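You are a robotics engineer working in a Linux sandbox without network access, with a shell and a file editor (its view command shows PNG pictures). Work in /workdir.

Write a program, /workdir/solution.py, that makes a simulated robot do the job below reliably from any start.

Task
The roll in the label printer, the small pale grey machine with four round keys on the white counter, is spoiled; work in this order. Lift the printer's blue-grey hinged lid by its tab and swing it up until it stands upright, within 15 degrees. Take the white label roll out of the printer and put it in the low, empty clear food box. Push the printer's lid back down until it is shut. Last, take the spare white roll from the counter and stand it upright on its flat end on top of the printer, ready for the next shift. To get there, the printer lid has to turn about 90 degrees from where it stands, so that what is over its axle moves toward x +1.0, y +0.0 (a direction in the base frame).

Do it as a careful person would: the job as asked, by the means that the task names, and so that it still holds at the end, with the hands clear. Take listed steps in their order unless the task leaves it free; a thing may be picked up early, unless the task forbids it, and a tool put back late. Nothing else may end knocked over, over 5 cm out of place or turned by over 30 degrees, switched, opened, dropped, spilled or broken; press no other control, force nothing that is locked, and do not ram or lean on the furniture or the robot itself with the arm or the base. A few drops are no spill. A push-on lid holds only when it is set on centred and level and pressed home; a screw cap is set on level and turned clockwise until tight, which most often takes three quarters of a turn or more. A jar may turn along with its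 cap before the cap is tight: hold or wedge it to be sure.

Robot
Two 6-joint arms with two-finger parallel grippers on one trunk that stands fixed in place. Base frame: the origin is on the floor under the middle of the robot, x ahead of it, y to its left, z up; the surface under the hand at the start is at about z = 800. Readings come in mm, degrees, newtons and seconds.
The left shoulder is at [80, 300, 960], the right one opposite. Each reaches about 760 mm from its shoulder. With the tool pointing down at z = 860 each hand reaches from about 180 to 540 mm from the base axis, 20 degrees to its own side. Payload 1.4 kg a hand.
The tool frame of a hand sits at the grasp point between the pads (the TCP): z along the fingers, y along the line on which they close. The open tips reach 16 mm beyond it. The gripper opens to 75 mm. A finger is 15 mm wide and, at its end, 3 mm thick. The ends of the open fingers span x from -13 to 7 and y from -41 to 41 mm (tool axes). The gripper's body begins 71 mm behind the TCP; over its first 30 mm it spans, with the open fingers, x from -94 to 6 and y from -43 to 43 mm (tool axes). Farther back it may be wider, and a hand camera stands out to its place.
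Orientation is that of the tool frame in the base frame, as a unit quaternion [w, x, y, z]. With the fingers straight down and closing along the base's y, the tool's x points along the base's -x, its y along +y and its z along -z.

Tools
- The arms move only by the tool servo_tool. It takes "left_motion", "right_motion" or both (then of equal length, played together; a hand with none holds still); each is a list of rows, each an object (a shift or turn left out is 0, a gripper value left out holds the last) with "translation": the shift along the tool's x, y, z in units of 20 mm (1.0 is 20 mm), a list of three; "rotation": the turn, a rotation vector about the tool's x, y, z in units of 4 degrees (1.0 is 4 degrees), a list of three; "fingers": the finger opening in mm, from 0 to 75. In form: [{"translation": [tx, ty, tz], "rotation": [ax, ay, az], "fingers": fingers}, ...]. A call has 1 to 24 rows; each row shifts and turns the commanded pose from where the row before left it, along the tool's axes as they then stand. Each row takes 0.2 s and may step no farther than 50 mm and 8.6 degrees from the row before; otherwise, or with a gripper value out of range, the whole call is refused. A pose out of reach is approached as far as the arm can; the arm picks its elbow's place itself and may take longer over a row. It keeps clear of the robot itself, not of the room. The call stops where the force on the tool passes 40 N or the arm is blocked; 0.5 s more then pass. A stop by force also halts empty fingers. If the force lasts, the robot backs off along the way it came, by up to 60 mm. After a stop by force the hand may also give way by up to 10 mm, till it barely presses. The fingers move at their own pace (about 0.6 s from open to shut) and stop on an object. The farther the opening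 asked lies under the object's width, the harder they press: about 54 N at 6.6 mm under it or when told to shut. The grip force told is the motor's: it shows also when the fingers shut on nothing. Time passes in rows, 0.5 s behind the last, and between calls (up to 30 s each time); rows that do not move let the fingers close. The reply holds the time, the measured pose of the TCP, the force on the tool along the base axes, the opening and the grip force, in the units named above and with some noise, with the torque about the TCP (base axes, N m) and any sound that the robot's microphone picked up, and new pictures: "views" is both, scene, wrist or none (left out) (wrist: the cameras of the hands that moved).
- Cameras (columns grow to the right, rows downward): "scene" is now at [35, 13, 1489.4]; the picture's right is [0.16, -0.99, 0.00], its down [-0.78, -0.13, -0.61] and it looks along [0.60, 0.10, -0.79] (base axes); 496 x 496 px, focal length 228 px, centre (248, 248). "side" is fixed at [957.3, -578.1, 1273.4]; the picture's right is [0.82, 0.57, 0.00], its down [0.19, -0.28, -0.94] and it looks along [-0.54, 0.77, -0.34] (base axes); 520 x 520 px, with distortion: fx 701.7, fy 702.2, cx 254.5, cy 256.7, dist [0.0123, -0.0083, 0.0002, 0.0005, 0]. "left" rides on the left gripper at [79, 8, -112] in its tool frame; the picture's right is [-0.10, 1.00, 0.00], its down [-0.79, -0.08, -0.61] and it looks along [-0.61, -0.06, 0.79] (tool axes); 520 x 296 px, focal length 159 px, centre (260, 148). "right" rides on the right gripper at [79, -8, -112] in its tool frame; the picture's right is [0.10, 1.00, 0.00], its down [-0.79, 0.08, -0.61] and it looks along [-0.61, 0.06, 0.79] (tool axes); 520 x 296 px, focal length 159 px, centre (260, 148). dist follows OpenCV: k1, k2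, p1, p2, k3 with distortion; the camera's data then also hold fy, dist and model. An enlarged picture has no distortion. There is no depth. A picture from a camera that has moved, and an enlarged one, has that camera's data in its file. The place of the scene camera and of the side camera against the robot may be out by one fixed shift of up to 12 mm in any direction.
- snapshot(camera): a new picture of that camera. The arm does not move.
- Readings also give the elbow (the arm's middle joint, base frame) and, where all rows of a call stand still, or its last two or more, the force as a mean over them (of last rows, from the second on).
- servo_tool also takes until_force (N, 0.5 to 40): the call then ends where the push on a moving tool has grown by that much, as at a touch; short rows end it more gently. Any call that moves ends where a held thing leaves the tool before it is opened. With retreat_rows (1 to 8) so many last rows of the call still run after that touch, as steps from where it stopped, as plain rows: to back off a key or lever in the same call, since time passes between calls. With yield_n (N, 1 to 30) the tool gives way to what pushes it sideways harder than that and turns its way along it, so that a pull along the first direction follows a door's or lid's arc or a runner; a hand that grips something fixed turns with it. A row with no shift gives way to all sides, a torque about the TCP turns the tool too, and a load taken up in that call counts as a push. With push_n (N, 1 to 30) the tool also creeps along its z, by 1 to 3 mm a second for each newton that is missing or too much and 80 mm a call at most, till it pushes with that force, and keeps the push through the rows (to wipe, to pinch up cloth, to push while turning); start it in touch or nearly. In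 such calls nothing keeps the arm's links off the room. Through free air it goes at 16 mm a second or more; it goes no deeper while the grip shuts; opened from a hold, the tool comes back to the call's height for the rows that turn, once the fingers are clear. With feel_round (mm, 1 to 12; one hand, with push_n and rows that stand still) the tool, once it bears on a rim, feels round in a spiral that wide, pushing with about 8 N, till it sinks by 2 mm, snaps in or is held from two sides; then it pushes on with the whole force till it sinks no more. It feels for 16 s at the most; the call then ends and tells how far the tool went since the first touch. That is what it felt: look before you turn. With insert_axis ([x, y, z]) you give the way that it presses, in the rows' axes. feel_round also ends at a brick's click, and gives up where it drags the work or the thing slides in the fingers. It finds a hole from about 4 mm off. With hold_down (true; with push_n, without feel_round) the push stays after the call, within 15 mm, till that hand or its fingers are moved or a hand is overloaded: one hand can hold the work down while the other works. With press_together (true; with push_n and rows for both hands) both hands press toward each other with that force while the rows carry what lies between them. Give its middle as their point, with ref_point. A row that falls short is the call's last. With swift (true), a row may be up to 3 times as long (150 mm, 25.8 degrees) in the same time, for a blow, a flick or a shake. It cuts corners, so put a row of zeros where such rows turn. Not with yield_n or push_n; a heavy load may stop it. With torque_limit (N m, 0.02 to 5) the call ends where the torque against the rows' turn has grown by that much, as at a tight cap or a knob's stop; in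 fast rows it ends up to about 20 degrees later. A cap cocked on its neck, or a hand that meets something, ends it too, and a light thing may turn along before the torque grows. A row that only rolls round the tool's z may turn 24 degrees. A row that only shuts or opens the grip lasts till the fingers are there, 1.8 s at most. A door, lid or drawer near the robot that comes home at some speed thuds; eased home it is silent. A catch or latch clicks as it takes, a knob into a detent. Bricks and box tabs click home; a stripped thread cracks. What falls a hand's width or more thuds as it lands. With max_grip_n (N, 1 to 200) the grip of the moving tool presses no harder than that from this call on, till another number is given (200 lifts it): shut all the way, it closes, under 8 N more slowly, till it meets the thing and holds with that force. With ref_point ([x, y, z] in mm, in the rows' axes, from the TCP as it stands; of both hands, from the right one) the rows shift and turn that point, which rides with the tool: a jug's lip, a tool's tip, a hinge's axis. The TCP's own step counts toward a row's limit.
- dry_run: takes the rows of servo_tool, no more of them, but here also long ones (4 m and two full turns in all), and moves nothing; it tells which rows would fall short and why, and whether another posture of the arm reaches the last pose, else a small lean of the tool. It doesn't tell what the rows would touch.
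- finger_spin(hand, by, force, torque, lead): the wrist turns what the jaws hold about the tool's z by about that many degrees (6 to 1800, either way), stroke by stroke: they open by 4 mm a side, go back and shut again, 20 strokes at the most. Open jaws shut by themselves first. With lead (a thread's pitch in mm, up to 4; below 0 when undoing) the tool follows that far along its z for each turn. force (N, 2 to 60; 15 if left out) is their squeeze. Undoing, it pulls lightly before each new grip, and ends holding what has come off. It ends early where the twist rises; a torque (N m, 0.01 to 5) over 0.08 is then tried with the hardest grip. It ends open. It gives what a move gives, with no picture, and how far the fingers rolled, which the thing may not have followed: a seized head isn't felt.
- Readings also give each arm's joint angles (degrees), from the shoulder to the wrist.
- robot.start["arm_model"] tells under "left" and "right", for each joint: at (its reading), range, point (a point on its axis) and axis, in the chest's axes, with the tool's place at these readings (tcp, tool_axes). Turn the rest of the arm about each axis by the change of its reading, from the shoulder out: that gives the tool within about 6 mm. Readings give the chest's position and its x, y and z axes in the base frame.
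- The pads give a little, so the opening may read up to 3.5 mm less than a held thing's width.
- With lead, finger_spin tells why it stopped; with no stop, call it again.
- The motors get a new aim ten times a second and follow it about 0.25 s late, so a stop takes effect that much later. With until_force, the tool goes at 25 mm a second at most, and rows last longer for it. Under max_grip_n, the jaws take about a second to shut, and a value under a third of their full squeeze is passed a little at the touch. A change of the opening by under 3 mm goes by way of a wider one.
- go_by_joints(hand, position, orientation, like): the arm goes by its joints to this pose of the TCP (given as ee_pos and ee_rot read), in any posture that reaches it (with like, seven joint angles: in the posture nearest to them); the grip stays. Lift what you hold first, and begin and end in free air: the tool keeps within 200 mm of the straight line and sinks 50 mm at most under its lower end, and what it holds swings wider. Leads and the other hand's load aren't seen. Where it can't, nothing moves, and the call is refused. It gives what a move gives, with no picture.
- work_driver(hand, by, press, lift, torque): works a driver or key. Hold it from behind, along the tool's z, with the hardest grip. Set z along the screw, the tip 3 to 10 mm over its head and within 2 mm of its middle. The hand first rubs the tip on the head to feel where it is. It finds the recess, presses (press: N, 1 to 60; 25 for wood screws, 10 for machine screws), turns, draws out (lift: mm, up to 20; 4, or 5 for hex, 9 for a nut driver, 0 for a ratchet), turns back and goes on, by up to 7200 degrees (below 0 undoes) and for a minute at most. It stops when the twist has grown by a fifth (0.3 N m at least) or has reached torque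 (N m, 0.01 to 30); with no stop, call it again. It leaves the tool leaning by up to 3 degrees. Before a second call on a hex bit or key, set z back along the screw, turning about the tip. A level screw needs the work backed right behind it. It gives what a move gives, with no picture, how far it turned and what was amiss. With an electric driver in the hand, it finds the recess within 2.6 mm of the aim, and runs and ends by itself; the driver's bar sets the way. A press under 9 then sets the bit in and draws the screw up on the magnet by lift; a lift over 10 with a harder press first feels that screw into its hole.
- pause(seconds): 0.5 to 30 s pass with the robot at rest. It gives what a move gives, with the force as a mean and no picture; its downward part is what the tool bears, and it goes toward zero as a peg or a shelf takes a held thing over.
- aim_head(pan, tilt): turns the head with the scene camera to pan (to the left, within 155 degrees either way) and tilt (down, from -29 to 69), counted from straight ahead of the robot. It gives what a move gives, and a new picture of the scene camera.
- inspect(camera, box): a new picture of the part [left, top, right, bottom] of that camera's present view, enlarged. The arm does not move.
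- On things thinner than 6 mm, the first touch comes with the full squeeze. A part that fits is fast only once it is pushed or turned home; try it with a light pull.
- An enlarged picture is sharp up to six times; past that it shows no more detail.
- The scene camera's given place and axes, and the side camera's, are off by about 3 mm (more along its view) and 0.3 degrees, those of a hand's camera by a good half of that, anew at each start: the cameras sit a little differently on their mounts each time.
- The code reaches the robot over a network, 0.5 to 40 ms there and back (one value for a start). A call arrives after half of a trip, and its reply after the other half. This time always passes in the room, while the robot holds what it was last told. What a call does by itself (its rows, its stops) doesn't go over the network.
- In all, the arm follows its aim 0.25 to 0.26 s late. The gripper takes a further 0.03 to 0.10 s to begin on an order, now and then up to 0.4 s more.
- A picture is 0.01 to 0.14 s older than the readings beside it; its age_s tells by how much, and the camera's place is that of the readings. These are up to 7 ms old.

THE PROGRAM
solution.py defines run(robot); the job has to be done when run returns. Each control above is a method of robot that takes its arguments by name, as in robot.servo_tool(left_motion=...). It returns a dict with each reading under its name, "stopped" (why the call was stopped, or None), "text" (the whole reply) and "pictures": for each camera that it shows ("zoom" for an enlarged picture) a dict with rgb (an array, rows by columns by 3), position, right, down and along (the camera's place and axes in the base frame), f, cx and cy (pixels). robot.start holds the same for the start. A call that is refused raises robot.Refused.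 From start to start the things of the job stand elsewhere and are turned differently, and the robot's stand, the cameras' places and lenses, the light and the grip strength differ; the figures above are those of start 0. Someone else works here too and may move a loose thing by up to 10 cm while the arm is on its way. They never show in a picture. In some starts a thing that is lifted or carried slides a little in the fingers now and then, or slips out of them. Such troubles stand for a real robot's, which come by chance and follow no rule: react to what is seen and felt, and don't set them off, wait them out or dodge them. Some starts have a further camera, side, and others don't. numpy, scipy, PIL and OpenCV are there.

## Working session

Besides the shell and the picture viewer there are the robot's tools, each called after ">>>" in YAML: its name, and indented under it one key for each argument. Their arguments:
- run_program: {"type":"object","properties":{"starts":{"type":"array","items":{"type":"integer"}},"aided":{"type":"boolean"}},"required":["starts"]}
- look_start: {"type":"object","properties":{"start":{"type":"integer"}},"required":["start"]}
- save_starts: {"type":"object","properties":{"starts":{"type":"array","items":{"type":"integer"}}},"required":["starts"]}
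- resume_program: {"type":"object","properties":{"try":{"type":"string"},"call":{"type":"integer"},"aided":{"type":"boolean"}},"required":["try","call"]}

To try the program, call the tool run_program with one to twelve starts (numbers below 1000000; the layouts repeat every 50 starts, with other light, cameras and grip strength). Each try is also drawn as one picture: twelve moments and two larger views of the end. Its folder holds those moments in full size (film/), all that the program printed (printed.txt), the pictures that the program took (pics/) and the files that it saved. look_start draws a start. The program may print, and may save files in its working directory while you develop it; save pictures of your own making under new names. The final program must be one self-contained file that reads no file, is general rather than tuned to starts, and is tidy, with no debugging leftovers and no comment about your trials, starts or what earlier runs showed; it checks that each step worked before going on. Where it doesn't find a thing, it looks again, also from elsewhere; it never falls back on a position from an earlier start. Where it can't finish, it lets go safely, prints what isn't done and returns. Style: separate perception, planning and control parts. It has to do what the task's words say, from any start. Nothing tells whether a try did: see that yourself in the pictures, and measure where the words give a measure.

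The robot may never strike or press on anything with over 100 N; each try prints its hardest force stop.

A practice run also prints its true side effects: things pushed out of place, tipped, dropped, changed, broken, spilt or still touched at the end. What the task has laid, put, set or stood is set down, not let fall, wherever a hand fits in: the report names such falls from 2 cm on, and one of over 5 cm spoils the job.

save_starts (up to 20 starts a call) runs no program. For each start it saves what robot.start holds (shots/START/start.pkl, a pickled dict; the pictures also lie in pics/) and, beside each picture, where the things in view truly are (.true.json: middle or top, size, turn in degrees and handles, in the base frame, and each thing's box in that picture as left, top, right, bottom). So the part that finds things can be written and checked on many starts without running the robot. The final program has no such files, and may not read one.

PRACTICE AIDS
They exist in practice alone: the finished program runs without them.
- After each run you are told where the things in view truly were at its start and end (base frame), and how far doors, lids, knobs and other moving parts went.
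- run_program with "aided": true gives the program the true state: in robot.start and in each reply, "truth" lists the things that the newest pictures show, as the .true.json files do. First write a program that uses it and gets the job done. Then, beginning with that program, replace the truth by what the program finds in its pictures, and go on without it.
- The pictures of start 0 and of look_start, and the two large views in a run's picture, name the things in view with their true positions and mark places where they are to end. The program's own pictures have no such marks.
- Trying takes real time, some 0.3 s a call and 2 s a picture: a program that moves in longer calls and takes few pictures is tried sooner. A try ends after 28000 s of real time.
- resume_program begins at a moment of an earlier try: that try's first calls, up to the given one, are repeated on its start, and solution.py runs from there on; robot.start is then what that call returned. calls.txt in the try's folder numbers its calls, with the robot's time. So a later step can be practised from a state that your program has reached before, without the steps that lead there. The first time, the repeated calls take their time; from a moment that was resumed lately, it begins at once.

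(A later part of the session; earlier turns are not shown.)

```bash
cd /workdir; cat src/00_head.py src/10_things.py src/20_see.py
```

```text
"""Change the roll of a label printer with two arms.

Parts: geometry and kinematics, perception, planning, control, and the job itself.
Lengths are in mm and angles in degrees. The world frame is the base frame as the scene
camera sees it; each arm is calibrated into that frame by looking at the printer's key panel.
"""
import copy
import math
from collections import namedtuple
from functools import partial

import cv2
import numpy as np
from scipy.optimize import least_squares
from scipy.spatial.transform import Rotation


class Trouble(Exception):
    """A step could not be done."""


# ======================================================================================
# Geometry
# ======================================================================================

X, Y, Z = np.eye(3)
SIDES = {"left": 1, "right": -1}


def vec(*values):
    return np.array(values, float)


def points_of(x, y, z):
    return np.stack(np.broadcast_arrays(x, y, z), -1).astype(float)


def unit(v):
    return v / (np.linalg.norm(v, axis=-1, keepdims=True) + 1e-12)


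def turn(rotvec):
    """Rotation matrices from rotation vectors in degrees."""
    rotvec = np.asarray(rotvec, float)
    flat = Rotation.from_rotvec(rotvec.reshape(-1, 3), degrees=True).as_matrix()
    return flat.reshape(rotvec.shape[:-1] + (3, 3))


def about(axis, angle):
    """Rotation matrices about one axis, for an array of angles."""
    angle, cross = np.radians(angle)[..., None, None], np.cross(np.eye(3), axis)
    return np.eye(3) + np.sin(angle) * cross + (1 - np.cos(angle)) * (cross @ cross)


def facing(axis, toward):
    """Axes with z along the axis and x as near as can be to a direction."""
    y = unit(np.cross(axis, toward))
    return np.stack(np.broadcast_arrays(np.cross(y, axis), y, axis), -1)


def rotvec_of(R):
    return Rotation.from_matrix(R).as_rotvec(degrees=True)


def apply(R, v):
    return np.einsum("...ij,...j->...i", R, v)


def bearing(v):
    return np.degrees(np.arctan2(v[..., 1], v[..., 0]))


class Pose(namedtuple("Pose", "p R")):
    """A rigid frame, or an array of frames."""

    def __mul__(self, other):
        return Pose(self.at(other.p), self.R @ other.R)

    def inverse(self):
        back = np.swapaxes(self.R, -1, -2)
        return Pose(-apply(back, self.p), back)

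    def at(self, point):
        return self.p + apply(self.R, point)

    def local(self, point):
        return self.inverse().at(point)

    def carry(self, points):
        """A list of points placed by every frame of the array."""
        return self.p[..., None, :] + points @ np.swapaxes(self.R, -1, -2)

    def shifted(self, shift):
        return Pose(self.p + shift, self.R)

    def pick(self, index):
        return Pose(self.p[index], self.R[index])

    def toward(self, other, share):
        return Pose(self.p + (other.p - self.p) * share,
                    self.R @ turn(rotvec_of(self.R.T @ other.R) * share))

    def gap(self, other):
        """Distance and angle to another frame."""
        return np.linalg.norm(other.p - self.p), np.linalg.norm(rotvec_of(self.R.T @ other.R))


WORLD = Pose(np.zeros(3), np.eye(3))


def stack(poses):
    return Pose(np.array([q.p for q in poses]), np.array([q.R for q in poses]))


def unstack(poses):
    return [Pose(p, R) for p, R in zip(*poses)]


def standing(x, y, z, heading=0.0):
    """Upright frames."""
    x, y, z, heading = np.broadcast_arrays(x, y, z, heading)
    return Pose(points_of(x, y, z), about(Z, heading))


def levelled(pose):
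    return standing(*pose.p, bearing(pose.R[:, 0]))


def tool_axes(heading, tilt, roll=0.0):
    """The tool pointing down, then tilted toward the heading, then rolled about itself."""
    return about(Z, heading) @ about(-Y, tilt) @ np.diag([-1.0, 1.0, -1.0]) @ about(Z, roll)


# ======================================================================================
# Kinematics
# ======================================================================================

UPPER_ARM, FOREARM, FOREARM_BEND, WRIST_LINK = 264.0, 252.2, math.radians(13.76), 74.0
SHOULDER_OFFSET, HAND_LENGTH, HAND_OFFSET = 20.0, 166.4, 44.0
JOINT_LOW = vec(-148, -88, 2, -88, 2, -118)
JOINT_HIGH = vec(173, 118, 175, 88, 178, 118)
LEAST_ELBOW = 19.0


def arm_foot(side):
    return vec(60, 300 * SIDES[side], 960)


def arm_plane(azimuth):
    """The normal of the arm's plane, and the direction in it at an angle from straight up."""
    out = np.stack([np.cos(azimuth), np.sin(azimuth), 0 * azimuth], -1)
    return np.cross(Z, out), lambda a: np.sin(a)[..., None] * out + np.cos(a)[..., None] * Z


def skeleton(side, joints):
    """Shoulder, elbow, wrist pitch and wrist yaw points, and the tool's pose."""
    sign, q = SIDES[side], np.moveaxis(np.radians(joints), -1, 0)
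    normal, along = arm_plane(-sign * q[0])
    pitch = q[1] + q[2] + q[3]
    shoulder = arm_foot(side) + SHOULDER_OFFSET * along(0 * pitch + math.pi / 2)
    elbow = shoulder + UPPER_ARM * along(q[1])
    wrist = elbow + FOREARM * along(q[1] + q[2] - FOREARM_BEND)
    hand = wrist + WRIST_LINK * along(pitch)
    yaw, roll = (sign * (q[4] - math.pi / 2))[..., None], (-sign * q[5])[..., None]
    z, under = np.cos(yaw) * along(pitch) + np.sin(yaw) * normal, along(pitch + math.pi / 2)
    x = np.cos(roll) * under + np.sin(roll) * np.cross(z, under)
    tool = Pose(hand + HAND_LENGTH * z + HAND_OFFSET * x, np.stack([x, np.cross(z, x), z], -1))
    return np.stack([shoulder, elbow, wrist, hand], -2), tool


def forward(side, joints):
    return skeleton(side, joints)[1]


def inverse(side, tool):
    """Joint angles for tool poses, and how many mm the arm could still stretch."""
    sign, x, z = SIDES[side], tool.R[..., :, 0], tool.R[..., :, 2]
    hand = tool.p - HAND_LENGTH * z - HAND_OFFSET * x - arm_foot(side)
    azimuth = np.arctan2(hand[..., 1], hand[..., 0])
    normal, along = arm_plane(azimuth)
    outward = (z * along(0 * azimuth + math.pi / 2)).sum(-1)
    pitch = (np.arctan2(outward, z[..., 2]) + math.pi / 4) % (2 * math.pi) - math.pi / 4
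    out = np.hypot(hand[..., 0], hand[..., 1]) - SHOULDER_OFFSET - WRIST_LINK * np.sin(pitch)
    up = hand[..., 2] - WRIST_LINK * np.cos(pitch)
    span = np.hypot(out, up)
    bend = np.arccos(np.clip((span ** 2 - UPPER_ARM ** 2 - FOREARM ** 2) / (2 * UPPER_ARM * FOREARM), -1, 1))
    lean = np.arctan2(out, up) - np.arctan2(FOREARM * np.sin(bend), UPPER_ARM + FOREARM * np.cos(bend))
    under = along(pitch + math.pi / 2)
    roll = np.arctan2((x * np.cross(z, under)).sum(-1), (x * under).sum(-1))
    yaw = math.pi / 2 + sign * np.arcsin(np.clip((z * normal).sum(-1), -1, 1))
    elbow = bend + FOREARM_BEND
    joints = np.stack([-sign * azimuth, lean, elbow, pitch - lean - elbow, yaw, -sign * roll], -1)
    return np.degrees(joints), UPPER_ARM + FOREARM - span


def within_reach(side, tool):
    """The pose itself, or one near it that the arm can take."""
    joints = inverse(side, tool)[0]
    lack = max(0.0, LEAST_ELBOW - joints[2])
    return forward(side, np.clip(joints + lack * vec(0, -0.5, 1, -0.5, 0, 0), JOINT_LOW, JOINT_HIGH))


class ArmModel:
    """Maps an arm's readings to the world: joint offsets, a shift, and sag at the shoulder."""

    PRIOR_MEAN = vec(0, 0, 0, 0, 0, 0, 0, 0, 0, 0.7)
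    PRIOR_SPREAD = vec(0.7, 0.7, 1.0, 2.5, 2.0, 2.5, 14, 14, 8, 0.4)

    def __init__(self, side):
        self.side, self.errors, self.sightings = side, self.PRIOR_MEAN.copy(), []

    @staticmethod
    def _offsets(joints, errors):
        links = np.cumsum(np.radians(joints[..., 1:4]), -1) - vec(0, FOREARM_BEND, 0)
        load = np.sin(links) @ vec(0.45, 0.35, 0.2)
        return errors[:6] + (errors[9] * load)[..., None] * vec(0, 1, 0, 0, 0, 0)

    def pose(self, joints, errors=None):
        errors = self.errors if errors is None else errors
        return forward(self.side, joints + self._offsets(joints, errors)).shifted(errors[6:9])

    def joints(self, tool):
        """Joint readings that put the tool at world poses, and the stretch left."""
        joints, spare = inverse(self.side, tool.shifted(-self.errors[6:9]))
        return joints - self._offsets(joints, self.errors), spare

    def freedom(self, tool):
        """How far the poses are from the arm's limits, in degrees or mm; negative beyond them."""
        joints, spare = self.joints(tool)
        inside = np.minimum(joints - JOINT_LOW, JOINT_HIGH - joints).min(-1)
        return np.minimum(inside, spare * 0.5 - 1)

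    def to_world(self, reading):
        return self.pose(inverse(self.side, reading)[0])

    def to_reading(self, tool):
        return forward(self.side, self.joints(tool)[0])

    def learn(self, reading, in_tool, in_world, covariance):
        """Refit to one more sighting of a landmark, known in the world and seen from the tool."""
        weight = np.linalg.inv(np.linalg.cholesky(covariance + np.diag([0.6] * 3 + [0.25] * 3) ** 2))
        self.sightings.append((inverse(self.side, reading)[0], in_tool, in_world, weight))
        fit = least_squares(self._misfit, self.errors, loss="soft_l1", f_scale=2.0, x_scale=self.PRIOR_SPREAD)
        self.errors = fit.x

    def _misfit(self, errors):
        parts = [(errors - self.PRIOR_MEAN) / self.PRIOR_SPREAD]
        for joints, in_tool, in_world, weight in self.sightings:
            off = in_world.inverse() * self.pose(joints, errors) * in_tool
            parts.append(weight @ np.concatenate([off.p, rotvec_of(off.R)]))
        return np.concatenate(parts)


# ======================================================================================
# The things of the job
# ======================================================================================

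COUNTER = 800.0
CLUTTER_HEIGHT = 80.0

# The printer's frame: origin in the middle of its key panel, x toward the hinge, z up.
PANEL_HEIGHT = COUNTER + 85.0
HINGE = vec(166, 0, 3)
PRINTER_MIDDLE = vec(43, 0, 0)
HALF_WIDTH = 85.0
FRONT, BAY_START, OUTLET_FRONT = -56.0, 55.0, -80.0
PANEL = (-49.1, 48.4, 78.0)                 # the dark plate: from x, to x, half width
DISPLAY = (12.6, 37.8, 5.3, 70.9)           # each window: from x, to x, from |y|, to |y|
KEY_X, KEY_YS, KEY_TOP = -17.0, (-56.25, -18.75, 18.75, 56.25), 3.3
KEY_RING = (8.1, 10.35)
BAY_FRONT, BAY_BACK, BAY_SIDE = 60.0, 160.0, 79.0
BAY_FLOOR, SHELF_TOP, SHELF_EDGE = -50.0, -39.5, 31.5      # a shelf lies at each end of the roll
CRADLE = Pose(vec(110.5, 0, -46), about(X, -90.0))      # a roll's frame has z along its axis

# The lid's frame: origin on the hinge, axes as the printer's while the lid is shut.
LID_LENGTH, LID_UNDER, LID_TOP = 110.0, -3.0, 1.0
TAB_X, TAB_HALF_THICK, TAB_HALF_WIDTH, TAB_TOP = -104.0, 4.0, 25.0, 20.0
UPRIGHT = 90.0

ROLL_RADIUS, ROLL_LENGTH, CORE_RADIUS = 27.0, 58.0, 8.0

# The box's frame: origin in the middle of its foot, x along its length. Half length, half width, height.
BOX_RIM, BOX_MOUTH, BOX_FOOT = vec(81, 45, 60), vec(76, 40, 60), vec(69, 34, 2)
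BOX_CORNER, BOX_FLOOR = 19.0, 4.0

# The hand, in the tool's frame.
OPEN = 75.0
HAND_CAMERA = vec(79, 0, -112)
FINGER_OUTLINE = [(6.5, 14, 3), (-7, 14, 3), (-20, 0, 4.5), (-33, -15, 6), (-50, -34, 14), (-80, -52, 22),
                  (-96, -57, 25), (-96, -68, 25), (6.5, -68, 25), (6.5, -54, 24), (6.5, -15, 6)]  # x, z, thickness


def resting_rolls(x, y, level, heading=None):
    """Rolls on a level surface: standing, or lying with their axis along a heading."""
    if heading is None:
        return standing(x, y, level + ROLL_LENGTH / 2)
    return standing(x, y, level + ROLL_RADIUS, heading) * Pose(np.zeros(3), about(Y, 90.0))


def block_corners(low, high):
    return np.array([(x, y, z) for x in (low[0], high[0]) for y in (low[1], high[1]) for z in (low[2], high[2])], float)


def region(centre, reach, height=ROLL_LENGTH):
    """Corners of a square on a level surface, and of the space above it."""
    return centre + block_corners((-reach, -reach, 0), (reach, reach, height))


def on_counter(pose):
    return standing(*pose.p[:2], COUNTER, bearing(pose.R[:, 0]))


def is_upright(roll):
    return abs(roll.R[2, 2]) > 0.95


def foot_of(roll):
    return roll.p - (ROLL_LENGTH / 2 if is_upright(roll) else ROLL_RADIUS) * Z


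def over_printer(printer, points, start=FRONT, end=HINGE[0]):
    x, y, _ = np.moveaxis(printer.local(points), -1, 0)
    return (start < x) & (x < end) & (abs(y) < HALF_WIDTH)


def over_box(box, points):
    return (abs(box.local(points)[..., :2]) < BOX_MOUTH[:2]).all(-1)


def in_bay(printer, point):
    return over_printer(printer, point, BAY_START) and COUNTER + 6 < point[2] < PANEL_HEIGHT


def same_place(first, second, axis):
    """Whether a thing has neither moved nor turned the given axis of its own."""
    return np.linalg.norm((first.p - second.p)[:2]) < 8 and abs(first.R[:, axis] @ second.R[:, axis]) > 0.99


def lid_frame(printer, angle):
    angle = np.asarray(angle, float)
    return printer * Pose(HINGE + 0 * angle[..., None], about(Y, angle))


PRINTER_CORNERS = block_corners((OUTLET_FRONT, -HALF_WIDTH, COUNTER - PANEL_HEIGHT), (HINGE[0], HALF_WIDTH, KEY_TOP))
FRONT_CORNERS = block_corners((FRONT, -HALF_WIDTH, COUNTER - PANEL_HEIGHT), (BAY_FRONT, HALF_WIDTH, 0))
LID_CORNERS = block_corners((-LID_LENGTH, -HALF_WIDTH, LID_UNDER), (0, HALF_WIDTH, TAB_TOP))
BOX_CORNERS = block_corners(-BOX_RIM * vec(1, 1, 0), BOX_RIM)


# ======================================================================================
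# Perception
# ======================================================================================

class View:
    """A picture with its camera placed in the world. What the hand hides reads as NaN."""

    def __init__(self, picture, correction=None):
        self.rgb = np.asarray(picture["rgb"]).astype(np.float32)
        axes = np.stack([picture["right"], picture["down"], picture["along"]], 1)
        self.camera = Pose(np.array(picture["position"], float), Rotation.from_matrix(axes).as_matrix())
        if correction is not None:
            self.camera = correction * self.camera
        self.focal, self.centre = picture["f"], vec(picture["cx"], picture["cy"]) - 0.5
        self.grey = self.rgb.mean(2)
        self.hidden = np.zeros(self.grey.shape, np.uint8)

    def project(self, points):
        d = (points - self.camera.p) @ self.camera.R
        return self.centre + self.focal * d[..., :2] / np.maximum(d[..., 2:], 1.0)

    def on_level(self, pixels, height):
        """Where the rays through pixels meet a level plane."""
        flat = (pixels - self.centre) / self.focal
        rays = np.concatenate([flat, np.ones_like(flat[..., :1])], -1) @ self.camera.R.T
        return self.camera.p + rays * ((height - self.camera.p[2]) / rays[..., 2:])

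    def pixels_per_mm(self, point):
        return self.focal / np.linalg.norm(point - self.camera.p)

    def box_around(self, points):
        """The part of the picture, of the picture's own shape, that shows these points."""
        size = vec(*self.grey.shape[::-1])
        pixels = np.clip(self.project(points), 0, size)
        extent = size * np.clip((np.ptp(pixels, axis=0) / size).max(), 1 / 6, 1)
        corner = np.clip((pixels.min(0) + pixels.max(0) - extent) / 2, 0, size - extent)
        return [int(round(v)) for v in (*corner, *(corner + extent))]

    def hide(self, points):
        """Mask the convex solid spanned by these points."""
        ahead = points[(points - self.camera.p) @ self.camera.R[:, 2] > 10]
        if len(ahead) > 2:
            hull = cv2.convexHull(np.clip(self.project(ahead), -5000, 5000).astype(np.int32))
            cv2.fillConvexPoly(self.hidden, hull, 1)

    def smooth(self, blur, image=None):
        image = self.grey if image is None else image
        shown = (self.hidden == 0).astype(np.float32)
        weight = cv2.GaussianBlur(shown, (0, 0), blur)
        out = cv2.GaussianBlur(image * shown, (0, 0), blur) / (weight + 1e-6)
        return np.where(shown > 0, out, np.nan).astype(np.float32)

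    @staticmethod
    def sample(image, pixels):
        flat = pixels.reshape(-1, 2).astype(np.float32)
        padded = np.concatenate([flat, np.zeros((-len(flat) % 2048, 2), np.float32)]).reshape(-1, 2048, 2)
        values = cv2.remap(image, padded, None, cv2.INTER_LINEAR, borderValue=(np.nan,) * 3)
        return values.reshape((-1,) + image.shape[2:])[:len(flat)].reshape(pixels.shape[:-1] + image.shape[2:])


# ---- Edge models: rows of (point, tangent, direction toward the brighter side) ----

def line_edges(start, end, bright, gap=4.0):
    start, end = vec(*start), vec(*end)
    count = max(3, int(np.linalg.norm(end - start) / gap))
    points = start + np.linspace(0.05, 0.95, count)[:, None] * (end - start)
    return np.stack(np.broadcast_arrays(points, unit(end - start), vec(*bright)), 1)


def dark_rectangle_edges(x0, x1, y0, y1):
    return np.concatenate([line_edges((x0, y0, 0), (x0, y1, 0), -X), line_edges((x1, y0, 0), (x1, y1, 0), X),
                           line_edges((x0, y0, 0), (x1, y0, 0), -Y), line_edges((x0, y1, 0), (x1, y1, 0), Y)])


def circle_edges(centre, radius, outward, count):
    out = apply(about(Z, np.arange(count) * 360 / count), X)
    return np.stack([centre + radius * out, np.cross(Z, out), outward * out], 1)


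PANEL_EDGES = np.concatenate(
    [dark_rectangle_edges(PANEL[0], PANEL[1], -PANEL[2], PANEL[2]), dark_rectangle_edges(*DISPLAY),
     dark_rectangle_edges(DISPLAY[0], DISPLAY[1], -DISPLAY[3], -DISPLAY[2])]
    + [circle_edges(vec(KEY_X, y, KEY_TOP), radius, outward, 10)
       for y in KEY_YS for radius, outward in zip(KEY_RING, (1, -1))])

Fit = namedtuple("Fit", "pose support covariance")


def nudged(pose, change):
    """Poses shifted and turned in their own axes by six numbers each."""
    return pose * Pose(change[..., :3], turn(change[..., 3:]))


def edge_frames(view, edges, pose):
    """Pixels of edge points, the unit normals toward their bright side, and pixels per mm along these."""
    points = pose.carry(edges[:, 0])
    pixels = view.project(points)
    normal = unit(view.project(points + edges[:, 1] @ pose.R.T) - pixels)[:, ::-1] * vec(1, -1)
    scale = ((view.project(points + edges[:, 2] @ pose.R.T) - pixels) * normal).sum(1)
    return pixels, normal * np.sign(scale)[:, None], np.abs(scale)


def find_edges(view, image, pixels, normal, reach):
    """The steepest rise of brightness within reach of each pixel: its place and its strength."""
    steps = np.linspace(-1, 1, 25)
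    offsets, rows = steps * reach[:, None], np.arange(len(pixels))
    n, t = normal[:, None], normal[:, None, ::-1] * vec(-1, 1)
    at = pixels[:, None] + offsets[..., None] * n
    rise = np.mean([view.sample(image, at + 0.7 * n + k * t) - view.sample(image, at - 0.7 * n + k * t)
                    for k in (-1.5, 0, 1.5)], 0)
    shown, rise = np.isfinite(rise).all(1), np.nan_to_num(rise)
    best = np.argmax(rise * (1 - 0.4 * steps ** 2), 1)
    near = np.abs(offsets - offsets[rows, best][:, None]) < np.maximum(1.5, reach / 6)[:, None]
    weight = np.maximum(rise - 0.6 * rise[rows, best][:, None], 0) * near
    place = (weight * offsets).sum(1) / (weight.sum(1) + 1e-9)
    strength = np.where((best > 0) & (best < len(steps) - 1), rise[rows, best], 0)
    return pixels + place[:, None] * normal, np.where(shown, strength, np.nan)


def fit_edges(view, image, edges, pose, spread, reaches, faintest):
    """Refine a pose on the picture's edges. Support is the share of the visible edges that agree."""
    change, prior = np.zeros(6), np.diag(np.asarray(spread, float) ** -2)
    for reach in reaches:
        pixels, normal, scale = edge_frames(view, edges, nudged(pose, change))
        found, strength = find_edges(view, image, pixels, normal, np.maximum(reach * scale, 1.5))
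        usable = np.nan_to_num(strength) > faintest

        def misfit(c):
            return ((view.project(nudged(pose, c).carry(edges[:, 0])) - found) * normal).sum(-1)

        for _ in range(4):
            off = misfit(change)
            slope = (misfit(change + 0.01 * np.eye(6)) - off).T / 0.01
            weight = 4 * usable / (1 + (off / np.maximum(0.25 * reach * scale, 0.3)) ** 2) ** 2
            information = slope.T @ (weight[:, None] * slope) + prior
            change = change - np.linalg.solve(information, slope.T @ (weight * off) + prior @ change)
    agree = usable & (np.abs(misfit(change)) < np.maximum(0.6 * scale, 0.7))
    support = agree.sum() / max(np.isfinite(strength).sum(), 0.55 * len(edges))
    return Fit(nudged(pose, change), support, 4 * np.linalg.inv(information))


def correlation(values, pattern):
    """Correlation of each row of values with the pattern; rows that are mostly hidden score low."""
    shown = np.isfinite(values)
    count = shown.sum(-1, keepdims=True) + 1e-9
    values = np.nan_to_num(values)
    a = (values - values.sum(-1, keepdims=True) / count) * shown
    b = (pattern - (pattern * shown).sum(-1, keepdims=True) / count) * shown
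    score = (a * b).sum(-1) / np.sqrt((a * a).sum(-1) * (b * b).sum(-1) + 1e-6)
    return score * np.clip(count[..., 0] / (0.55 * len(pattern)), 0, 1)


# ---- The printer ----

def panel_pattern(blur, gap):
    """Points on the printer's top and how bright they look through a blur."""
    x, y = np.meshgrid(np.arange(FRONT - 20, BAY_START + 20), np.arange(-HALF_WIDTH - 20, HALF_WIDTH + 21))
    tone = np.full(x.shape, 0.85)
    plate = (x > PANEL[0]) & (x < PANEL[1]) & (abs(y) < PANEL[2])
    tone[plate] = 0.38
    tone[plate & (x > KEY_X - 27) & (x < KEY_X - 14) & (abs(y) < 70)] = 0.52
    tone[(x > DISPLAY[0]) & (x < DISPLAY[1]) & (abs(y) > DISPLAY[2]) & (abs(y) < DISPLAY[3])] = 0.02
    tone[(x > BAY_START + 1) & (abs(y) < HALF_WIDTH)] = 0.45
    for key_y in KEY_YS:
        tone[np.hypot(x - KEY_X, y - key_y) < 11] = 0.3
    keep = ((x % gap == 0) & (y % gap == 0) & (x >= FRONT - blur) & (x <= BAY_START)
            & (abs(y) <= HALF_WIDTH + blur))
    return np.stack([x[keep], y[keep], 0 * x[keep]], 1), cv2.GaussianBlur(tone, (0, 0), blur)[keep]


def panel_scores(view, poses, blur, gap):
    points, tone = panel_pattern(blur, gap)
    image = view.smooth(0.7 * blur * view.pixels_per_mm(poses.p.mean(0)))
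    batches = np.array_split(np.arange(len(poses.p)), len(poses.p) // 4000 + 1)
    return np.concatenate([correlation(view.sample(image, view.project(poses.pick(b).carry(points))), tone)
                           for b in batches])


def fit_panel(view, guess, spread):
    """The printer's pose near a guess: a shrinking random search on brightness, then the edges."""
    image = view.smooth(0.6, 255 * (view.grey / 255) ** 1.2)
    random, spread, fits = np.random.default_rng(0), np.asarray(spread, float), []
    for attempt in range(4):
        mean, shape = np.zeros(6), np.diag(spread)
        for blur in (6, 6, 6, 5, 4):
            changes = mean + random.normal(size=(1200, 6)) @ shape.T
            scores = panel_scores(view, nudged(guess, changes), blur, 5) - 0.003 * ((changes / spread) ** 2).sum(1)
            best = changes[np.argsort(-scores)[:30]]
            mean, shape = best.mean(0), np.linalg.cholesky(1.5 * np.cov(best.T) + np.diag(spread / 100) ** 2)
        reaches = (8, 6, 4, 3, 3, 2, 1.2, 1.2)[attempt % 3:]
        fits.append(fit_edges(view, image, PANEL_EDGES, nudged(guess, mean), 3 * spread, reaches, 4))
        if fits[-1].support > 0.8:
            break
    return max(fits, key=lambda fit: fit.support)


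def search_panel(view, region):
    """The likeliest pose of the printer in a region (x from, x to, y from, y to) of the counter."""
    x, y, heading = np.meshgrid(np.arange(*region[:2], 8), np.arange(*region[2:], 8), np.arange(-180, 180, 10))
    poses = standing(x.ravel(), y.ravel(), PANEL_HEIGHT, heading.ravel())
    poses = poses.pick(np.argsort(-panel_scores(view, poses, 6, 14))[:400])
    return poses.pick(np.argmax(panel_scores(view, poses, 4, 5)))


def hand_solids(opening):
    """Corner points of the fingers and of the gripper's body, in the tool's frame."""
    solids = [block_corners((-96, -45, -100), (7, 45, -64))]
    for sign in (1, -1):
        for part in (FINGER_OUTLINE[:4] + FINGER_OUTLINE[-1:], FINGER_OUTLINE[3:]):
            solids.append(np.array([(x + 2.5 * np.sign(x), sign * (opening / 2 + y), z + 2)
                                    for x, z, thick in part for y in (-2.5, thick + 4)]))
    return solids
```

```bash
cd /workdir; cat src/21_shapes.py
```

```text
# ---- Pale things on a pale counter: matching outlines to the directions of edges ----

# Points and tangents of a thing's edges, how much each counts, and rows of points on its faces
# along which the shade is even.
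Outline = namedtuple("Outline", "points tangents weights faces")
Match = namedtuple("Match", "pose score")
SURE, LIKELY = 0.72, 0.53           # scores that end a search
EXPECTED, KNOWN = 0.42, 0.3         # scores that will do where the thing should be, or is known to be


def disc(radius):
    return cv2.getStructuringElement(cv2.MORPH_ELLIPSE, (2 * round(radius) + 1,) * 2)


def without_cords(view, scale):
    """The view with long, thin, dark things masked."""
    tone = cv2.GaussianBlur(np.log(view.grey + 8), (0, 0), 0.7)
    grooves = (cv2.morphologyEx(tone, cv2.MORPH_BLACKHAT, disc(8 * scale)) > 0.5) & (view.hidden == 0)
    _, labels, boxes, _ = cv2.connectedComponentsWithStats(np.uint8(grooves))
    long = np.hypot(boxes[:, 2], boxes[:, 3]) > 38 * scale
    masked = copy.copy(view)
    masked.hidden = view.hidden | cv2.dilate(np.uint8(grooves & long[labels]), disc(scale + 1))
    return masked


class Matcher:
    """Scores outlines against one view. Paper may be so much darker (as a logarithm) than the pale things."""

    def __init__(self, view, scale, darkest=0.6):
        self.view, self.scale, self.fields = view, scale, {}
        gy, gx = np.gradient(view.smooth(max(1.0, 0.9 * scale), 100 * np.log(view.grey + 25)))
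        power = gx ** 2 + gy ** 2
        floor = max(5 * np.nanpercentile(power, 30), (0.35 / scale) ** 2)
        self.directions = np.nan_to_num(np.dstack([gx ** 2 - gy ** 2, 2 * gx * gy]) / (power + floor)[..., None])
        self.directions *= np.nan_to_num(power / (power + 12 * floor) + 0.5)[..., None] / 1.2
        self.unseen = np.where(np.isfinite(power), 0, np.nan).astype(np.float32)
        colour = np.log(cv2.GaussianBlur(view.rgb, (0, 0), 1.5 * scale) + 8)
        pale = (view.grey > np.percentile(view.grey, 60)) & (np.ptp(colour, axis=2) < 0.45)
        colour -= np.median(colour[pale] if pale.any() else colour.reshape(-1, 3), 0)
        self.teal = np.clip((colour[..., 1:].mean(2) - colour[..., 0]) / 0.13, 0, 1) + self.unseen
        self.tinted = np.clip(np.ptp(colour, axis=2) / 0.12 - 0.6, 0, 1) + self.unseen
        self.shade = -colour.mean(2) + self.unseen
        self.unlike_paper = np.maximum(self.tinted, np.clip((self.shade / darkest - 1) * 2, 0, 1))

    def field(self, blur):
        if blur not in self.fields:
            spread = cv2.GaussianBlur(self.directions, (0, 0), blur * self.scale)
            self.fields[blur] = (spread * math.hypot(1, blur / 2.5) + self.unseen[..., None]).astype(np.float32)
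        return self.fields[blur]

    def edge_score(self, outline, blur):
        pixels = self.view.project(outline.points)
        u, v = np.moveaxis(unit(self.view.project(outline.points + outline.tangents) - pixels), -1, 0)
        field = self.view.sample(self.field(blur), pixels)
        agreement = np.minimum(field[..., 0] * (v * v - u * u) - field[..., 1] * 2 * u * v, 1)
        seen = np.isfinite(agreement) * outline.weights
        return (np.nan_to_num(agreement) * seen).sum(-1) / np.maximum(seen.sum(-1), 0.75 * outline.weights.sum(-1))

    def mean_at(self, image, points, unseen=0.0):
        return np.nan_to_num(self.view.sample(image, self.view.project(points)), nan=unseen).mean(-1)

    def face_flaws(self, outline):
        """How coloured, dark or patchy the faces look."""
        if outline.faces is None:
            return 0.0
        shade = self.view.sample(self.shade, self.view.project(outline.faces))
        step = np.nan_to_num(abs(np.diff(shade))).max(-1, initial=0)
        return (0.8 * self.mean_at(self.unlike_paper, outline.faces) + 0.5 * np.clip(step / 0.2 - 1.2, 0, 1)).mean(-1)

    def score(self, shape, poses, blur):
        scores = []
        for part in np.array_split(np.arange(len(poses.p)), len(poses.p) // 3000 + 1):
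            outline = shape(poses.pick(part), self.view.camera.p)
            scores.append(self.edge_score(outline, blur) - self.face_flaws(outline))
        return np.concatenate(scores)

    def refine(self, shape, guess, spread):
        """The best pose near a guess; the spread is of shifts and turns along the world's axes."""
        random, spread = np.random.default_rng(0), np.asarray(spread, float) + 1e-3
        mean, extent = np.zeros(6), np.diag(spread)
        for blur in (3, 2, 1.2, 0.7, 0.7, 0.7):
            changes = mean + random.normal(size=(300, 6)) @ extent.T
            poses = Pose(guess.p + changes[:, :3], turn(changes[:, 3:]) @ guess.R)
            order = np.argsort(0.004 * ((changes / spread) ** 2).sum(1) - self.score(shape, poses, blur))
            best = changes[order[:20]]
            mean, extent = best.mean(0), np.linalg.cholesky(1.5 * np.cov(best.T) + np.diag(spread / 50) ** 2)
        pose = Pose(guess.p + mean[:3], turn(mean[3:]) @ guess.R)
        return Match(pose, self.score(shape, stack([pose]), 0.7)[0])

    def find(self, shape, poses, spread, count=5):
        """The best separate matches among candidate poses, refined."""
        poses = poses.pick(np.isfinite(self.view.sample(self.unseen, self.view.project(poses.p))))
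        scores, matches = self.score(shape, poses, 3) if len(poses.p) else np.zeros(0), []
        while len(matches) < count and np.isfinite(scores).any():
            best = poses.pick(np.argmax(scores))
            scores[np.linalg.norm(poses.p - best.p, axis=1) < 18] = -np.inf
            matches.append(self.refine(shape, best, spread))
        return sorted(matches, key=lambda match: -match.score)


def roll_outline(rolls, eye):
    """The rims, the sides and the core of rolls as seen from a point."""
    axis = rolls.R[..., 2] * np.sign(((eye - rolls.p) * rolls.R[..., 2]).sum(-1, keepdims=True))
    frames = Pose(rolls.p, facing(axis, eye - rolls.p))
    out, _, up = frames.local(eye).T[..., None]
    half, end = np.arccos(np.clip(ROLL_RADIUS / out, -1, 0.9)), ROLL_LENGTH / 2
    end_seen = np.clip((up - end) / np.hypot(out, up) / 0.25, 0, 1)
    shares, ring = np.linspace(-0.92, 0.92, 12), np.linspace(0, 2 * math.pi, 8, endpoint=False) + 0 * half

    def arc(angles, radius, height, weight):
        cos, sin = np.cos(angles), np.sin(angles)
        return points_of(radius * cos, radius * sin, height), points_of(-sin, cos, 0), weight + 0 * cos

    parts = [arc(half * shares, ROLL_RADIUS, end, 1), arc(half * shares, ROLL_RADIUS, -end, 1),
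             arc(math.pi + (math.pi - half) * shares, ROLL_RADIUS, end, end_seen),
             arc(ring, CORE_RADIUS, end, 1.5 * end_seen)]
    for sign in (1, -1):
        side = arc(sign * half + np.zeros(8), ROLL_RADIUS, np.linspace(-25, 25, 8), 1.5 * out / np.hypot(out, up))
        parts.append((side[0], Z + 0 * side[0], side[2]))
    points, tangents, weights = (np.concatenate(part, 1) for part in zip(*parts))
    faces = [arc(half * share + np.zeros(4), ROLL_RADIUS, vec(-21, -7, 7, 21), 1)[0] for share in (-0.6, -0.2, 0.2, 0.6)]
    faces.append(np.where(end_seen[..., None] > 0.99, arc(ring[:, 1::2], 18, end, 1)[0], faces[1]))
    return Outline(frames.carry(points), tangents @ np.swapaxes(frames.R, 1, 2), weights,
                   np.stack([frames.carry(row) for row in faces], 1))


def shaded_roll_outline(rolls, eye):
    """For a roll in the shade of the fingers, whose faces tell nothing."""
    return roll_outline(rolls, eye)._replace(faces=None)


def rounded_rectangle(size, corner):
    """Points along a level outline, and the outward normals there."""
    x, y = size[:2] - corner
    quarter = ([(x, t * y, 0) for t in (0.25, 0.75)] + [(x, y, a) for a in (15, 45, 75)]
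               + [(t * x, y, 90) for t in (0.1, 0.3, 0.5, 0.7, 0.9)])
    centres, normals = np.array(quarter) * vec(1, 1, 0), apply(about(Z, np.array(quarter)[:, 2]), X)
    mirrors = np.array([(1, 1, 1), (-1, 1, 1), (1, -1, 1), (-1, -1, 1)])[:, None]
    return ((centres + corner * normals + size[2] * Z) * mirrors).reshape(-1, 3), (normals * mirrors).reshape(-1, 3)


BOX_EDGES = [np.concatenate(part) for part in zip(rounded_rectangle(BOX_RIM - vec(0.7, 0.7, 2), BOX_CORNER + 2),
                                                  rounded_rectangle(BOX_FOOT, BOX_CORNER - 2))]
BOX_FACES = np.array([(x, y, z) for x in (-55, -20, 20, 55) for y in (-24, 24) for z in (2, 45)], float)


def box_outline(boxes, eye):
    """The rim, and the side of the foot that faces the eye. Long straight edges are common and count less."""
    points, normals = boxes.carry(BOX_EDGES[0]), BOX_EDGES[1] @ np.swapaxes(boxes.R, 1, 2)
    faces_eye = np.clip((unit(eye - points) * normals).sum(-1) / 0.15, 0, 1)
    weights = np.where(BOX_EDGES[0][:, 2] > 30, 1.0, faces_eye) * (1 - 0.45 * BOX_EDGES[1][:, 1] ** 4)
    return Outline(points, np.cross(Z, normals), weights, boxes.carry(BOX_FACES)[:, :, None])


def grid_over(centre, reach, gap, headings=(0.0,)):
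    """Columns of x, y and heading that cover a square."""
    steps = np.arange(-reach, reach + 1, gap)
    return [a.ravel() for a in np.meshgrid(centre[0] + steps, centre[1] + steps, headings)]


def find_box(view, centre, reach, possible):
    """Matches of the box around a point, among the poses that are possible."""
    x, y, heading = grid_over(centre, reach, 8, np.arange(0, 180, 7.5))
    boxes, matcher = standing(x, y, COUNTER, heading), Matcher(view, view.pixels_per_mm(centre))
    return matcher.find(box_outline, boxes.pick(possible(boxes)), (5, 5, 2, 0, 0, 5))


def fit_box(view, guess):
    return Matcher(view, view.pixels_per_mm(guess.p)).refine(box_outline, guess, (5, 5, 2, 0, 0, 3))


def find_rolls(view, centre, reach, possible):
    """Matches of rolls that stand or lie on the level of a point, among the poses that are possible."""
    scale = view.pixels_per_mm(centre)
    matcher, matches = Matcher(without_cords(view, scale), scale), []
    for lying in (False, True):
        x, y, heading = grid_over(centre, reach, 6, np.arange(0, 180, 15.0) if lying else (0.0,))
        rolls = resting_rolls(x, y, centre[2], heading if lying else None)
        matches += matcher.find(roll_outline, rolls.pick(possible(rolls)), (4, 4, 2, 0, 0, 8 * lying), 4)
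    return matches


def find_roll_in_bay(view, printer):
    """Matches of a roll in its dark cradle or, failing that, anyhow in the bay."""
    view.hide(printer.carry(FRONT_CORNERS))
    cradle = printer * CRADLE
    matcher = Matcher(view, view.pixels_per_mm(cradle.p), darkest=0.3)
    normals = apply(printer.R @ about(Y, np.arange(-50, 51, 10.0)), Z)
    normals = normals[normals @ unit(view.camera.p - cradle.p) > 0.5]
    crown = cradle.p + ROLL_RADIUS * normals[:, None] + np.linspace(-25, 25, 9)[:, None] * cradle.R[:, 2]
    if (matcher.mean_at(matcher.unlike_paper, crown.reshape(-1, 3)) < 0.22
            and matcher.refine(roll_outline, cradle, (3, 3, 3, 1, 1, 1)).pose.gap(cradle)[0] < 6):
        return [Match(cradle, 1.0)]
    random = np.random.default_rng(0)
    axes = facing(unit(random.normal(size=(30000, 3)) * vec(0.6, 1, 0.6)), X)
    rolls = printer * Pose(random.uniform((86, -52, -48), (134, 52, -8), (30000, 3)), axes)
    return [Match(pose, score + 0.1) for pose, score in matcher.find(roll_outline, rolls, (3, 3, 3, 8, 8, 8))]


def fit_roll(view, guess, spread):
    scale = view.pixels_per_mm(guess.p)
    return Matcher(without_cords(view, scale), scale).refine(roll_outline, guess, spread)


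def fit_held_roll(view, tool, guess):
    """A roll's frame in the tool. It can slide and pivot between the pads."""
    from_tool = copy.copy(view)
    from_tool.camera = tool.inverse() * view.camera
    matcher = Matcher(from_tool, from_tool.pixels_per_mm(guess.p))
    return matcher.refine(shaded_roll_outline, guess, (5, 1, 5, 1, 6, 1))


LID_EDGES = np.concatenate(
    [line_edges((-LID_LENGTH, -HALF_WIDTH, 0), (-LID_LENGTH, HALF_WIDTH, 0), -X, 6)]
    + [line_edges((-LID_LENGTH, sign * HALF_WIDTH, 0), (-20, sign * HALF_WIDTH, 0), sign * Y, 6) for sign in (1, -1)])
LID_FACE = np.array([(x, y, 0) for x in np.arange(-102, -10, 15) for y in np.arange(-75, 76, 25)], float)


def lid_angle(view, printer):
    """The lid's angle that best explains the edges and the blue-grey colour, and its score."""
    angles = np.arange(-2, 108, 0.5)
    lids = lid_frame(printer, angles) * Pose((LID_UNDER + LID_TOP) / 2 * Z, np.eye(3))
    matcher = Matcher(view, view.pixels_per_mm(printer.at(HINGE)))
    outline = Outline(lids.carry(LID_EDGES[:, 0]), LID_EDGES[:, 1] @ np.swapaxes(lids.R, 1, 2),
                      np.ones(len(LID_EDGES)), lids.carry(LID_FACE))
    beyond = lids.carry(LID_EDGES[:, 0] + 9 * LID_EDGES[:, 2])
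    scores = (matcher.edge_score(outline, 1.2) + matcher.mean_at(matcher.teal, outline.faces, 0.5)
              - 0.5 * matcher.mean_at(matcher.teal, beyond))
    return angles[np.argmax(scores)], scores.max()


class Chart:
    """Where the counter is bare, as the scene camera sees it."""

    CELL, ORIGIN = 4.0, vec(200, -640)

    def __init__(self, view, known):
        """Known things are lists of corner points; they are not clutter, but leave no room either."""
        self.x, self.y = np.meshgrid(self.ORIGIN[0] + self.CELL * np.arange(170), self.ORIGIN[1] + self.CELL * np.arange(320))
        pixels = view.project(points_of(self.x, self.y, COUNTER))
        bare = view.sample(Matcher(view, 0.4).unlike_paper, pixels) < 0.6
        for corners in known:
            view.hide(corners)
        covered = view.sample(view.hidden.astype(np.float32), pixels) > 0
        cabinet = ((~bare & ~covered)[abs(self.y[:, 0]) < 350].mean(0) > 0.75) & (self.x[0] < 600)
        self.edge = self.x[0][cabinet].max(initial=self.ORIGIN[0]) + 8
        counter = self.x > self.edge
        self.clear = self.CELL * cv2.distanceTransform(np.uint8(bare | covered | ~counter), cv2.DIST_L2, 5)
        self.room = self.CELL * cv2.distanceTransform(np.uint8(bare & counter & ~covered), cv2.DIST_L2, 5)

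    def to_clutter(self, x, y):
        row, column = ((v - origin) / self.CELL + 0.5 for v, origin in zip((y, x), self.ORIGIN[::-1]))
        rows, columns = self.clear.shape
        return self.clear[np.clip(row, 0, rows - 1).astype(int), np.clip(column, 0, columns - 1).astype(int)]


class Tangle:
    """Dark things, such as a cord, next to a roll: the space that no view has shown to be free of them."""

    REACH = 55.0

    def __init__(self, roll, *blinds):
        """Blinds are solids that nothing can be in or be seen through; the first is the roll's."""
        steps = np.arange(-90, 91, 2.5)
        points = foot_of(roll) + points_of(*np.meshgrid(steps, steps, steps[steps > 6])).reshape(-1, 3)
        distances = np.array([blind.distance(points.T) for blind in blinds])
        self.roll, self.blinds = roll, blinds
        self.points = points[(distances[0] < self.REACH) & (distances.min(0) > 1.5)]
        self.votes = np.zeros(len(self.points), int)

    def carve(self, view):
        """Take in one more view, lined up with the others on the roll itself."""
        match, scale = fit_roll(view, self.roll, (6, 6, 3, 0, 0, 0)), view.pixels_per_mm(self.roll.p)
        if match.score < KNOWN:
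            return
        view.camera = view.camera.shifted(self.roll.p - match.pose.p)
        dark = cv2.dilate(np.float32(Matcher(view, 0.6 * scale).shade > 0.72), disc(1.2 * scale))
        view.hide(self.roll.carry(ROLL_POINTS * vec(0.4, 0.4, 1))[2::3])
        seen = view.sample(np.where(view.hidden, np.float32(np.nan), dark), view.project(self.points))
        rays = self.points[:, :, None] + np.arange(0, 120, 6) * unit(view.camera.p - self.points)[:, :, None]
        in_sight = np.min([blind.distance(rays).min(-1) for blind in self.blinds], 0) > 0
        left = ~(in_sight & (seen < 0.5))
        self.points, self.votes = self.points[left], (self.votes + (in_sight & (seen >= 0.5)))[left]

    def spots(self, votes, within=REACH):
        """Points, about 6 mm apart, that looked dark in so many views and lie so near the roll."""
        points = self.points[(self.votes >= votes) & (self.blinds[0].distance(self.points.T) < within)]
        cell = np.unique(points // 7, axis=0, return_inverse=True)[1].ravel()
        counts = np.bincount(cell)
        return np.stack([np.bincount(cell, column) / counts for column in points.T], -1)[counts > 2]
```

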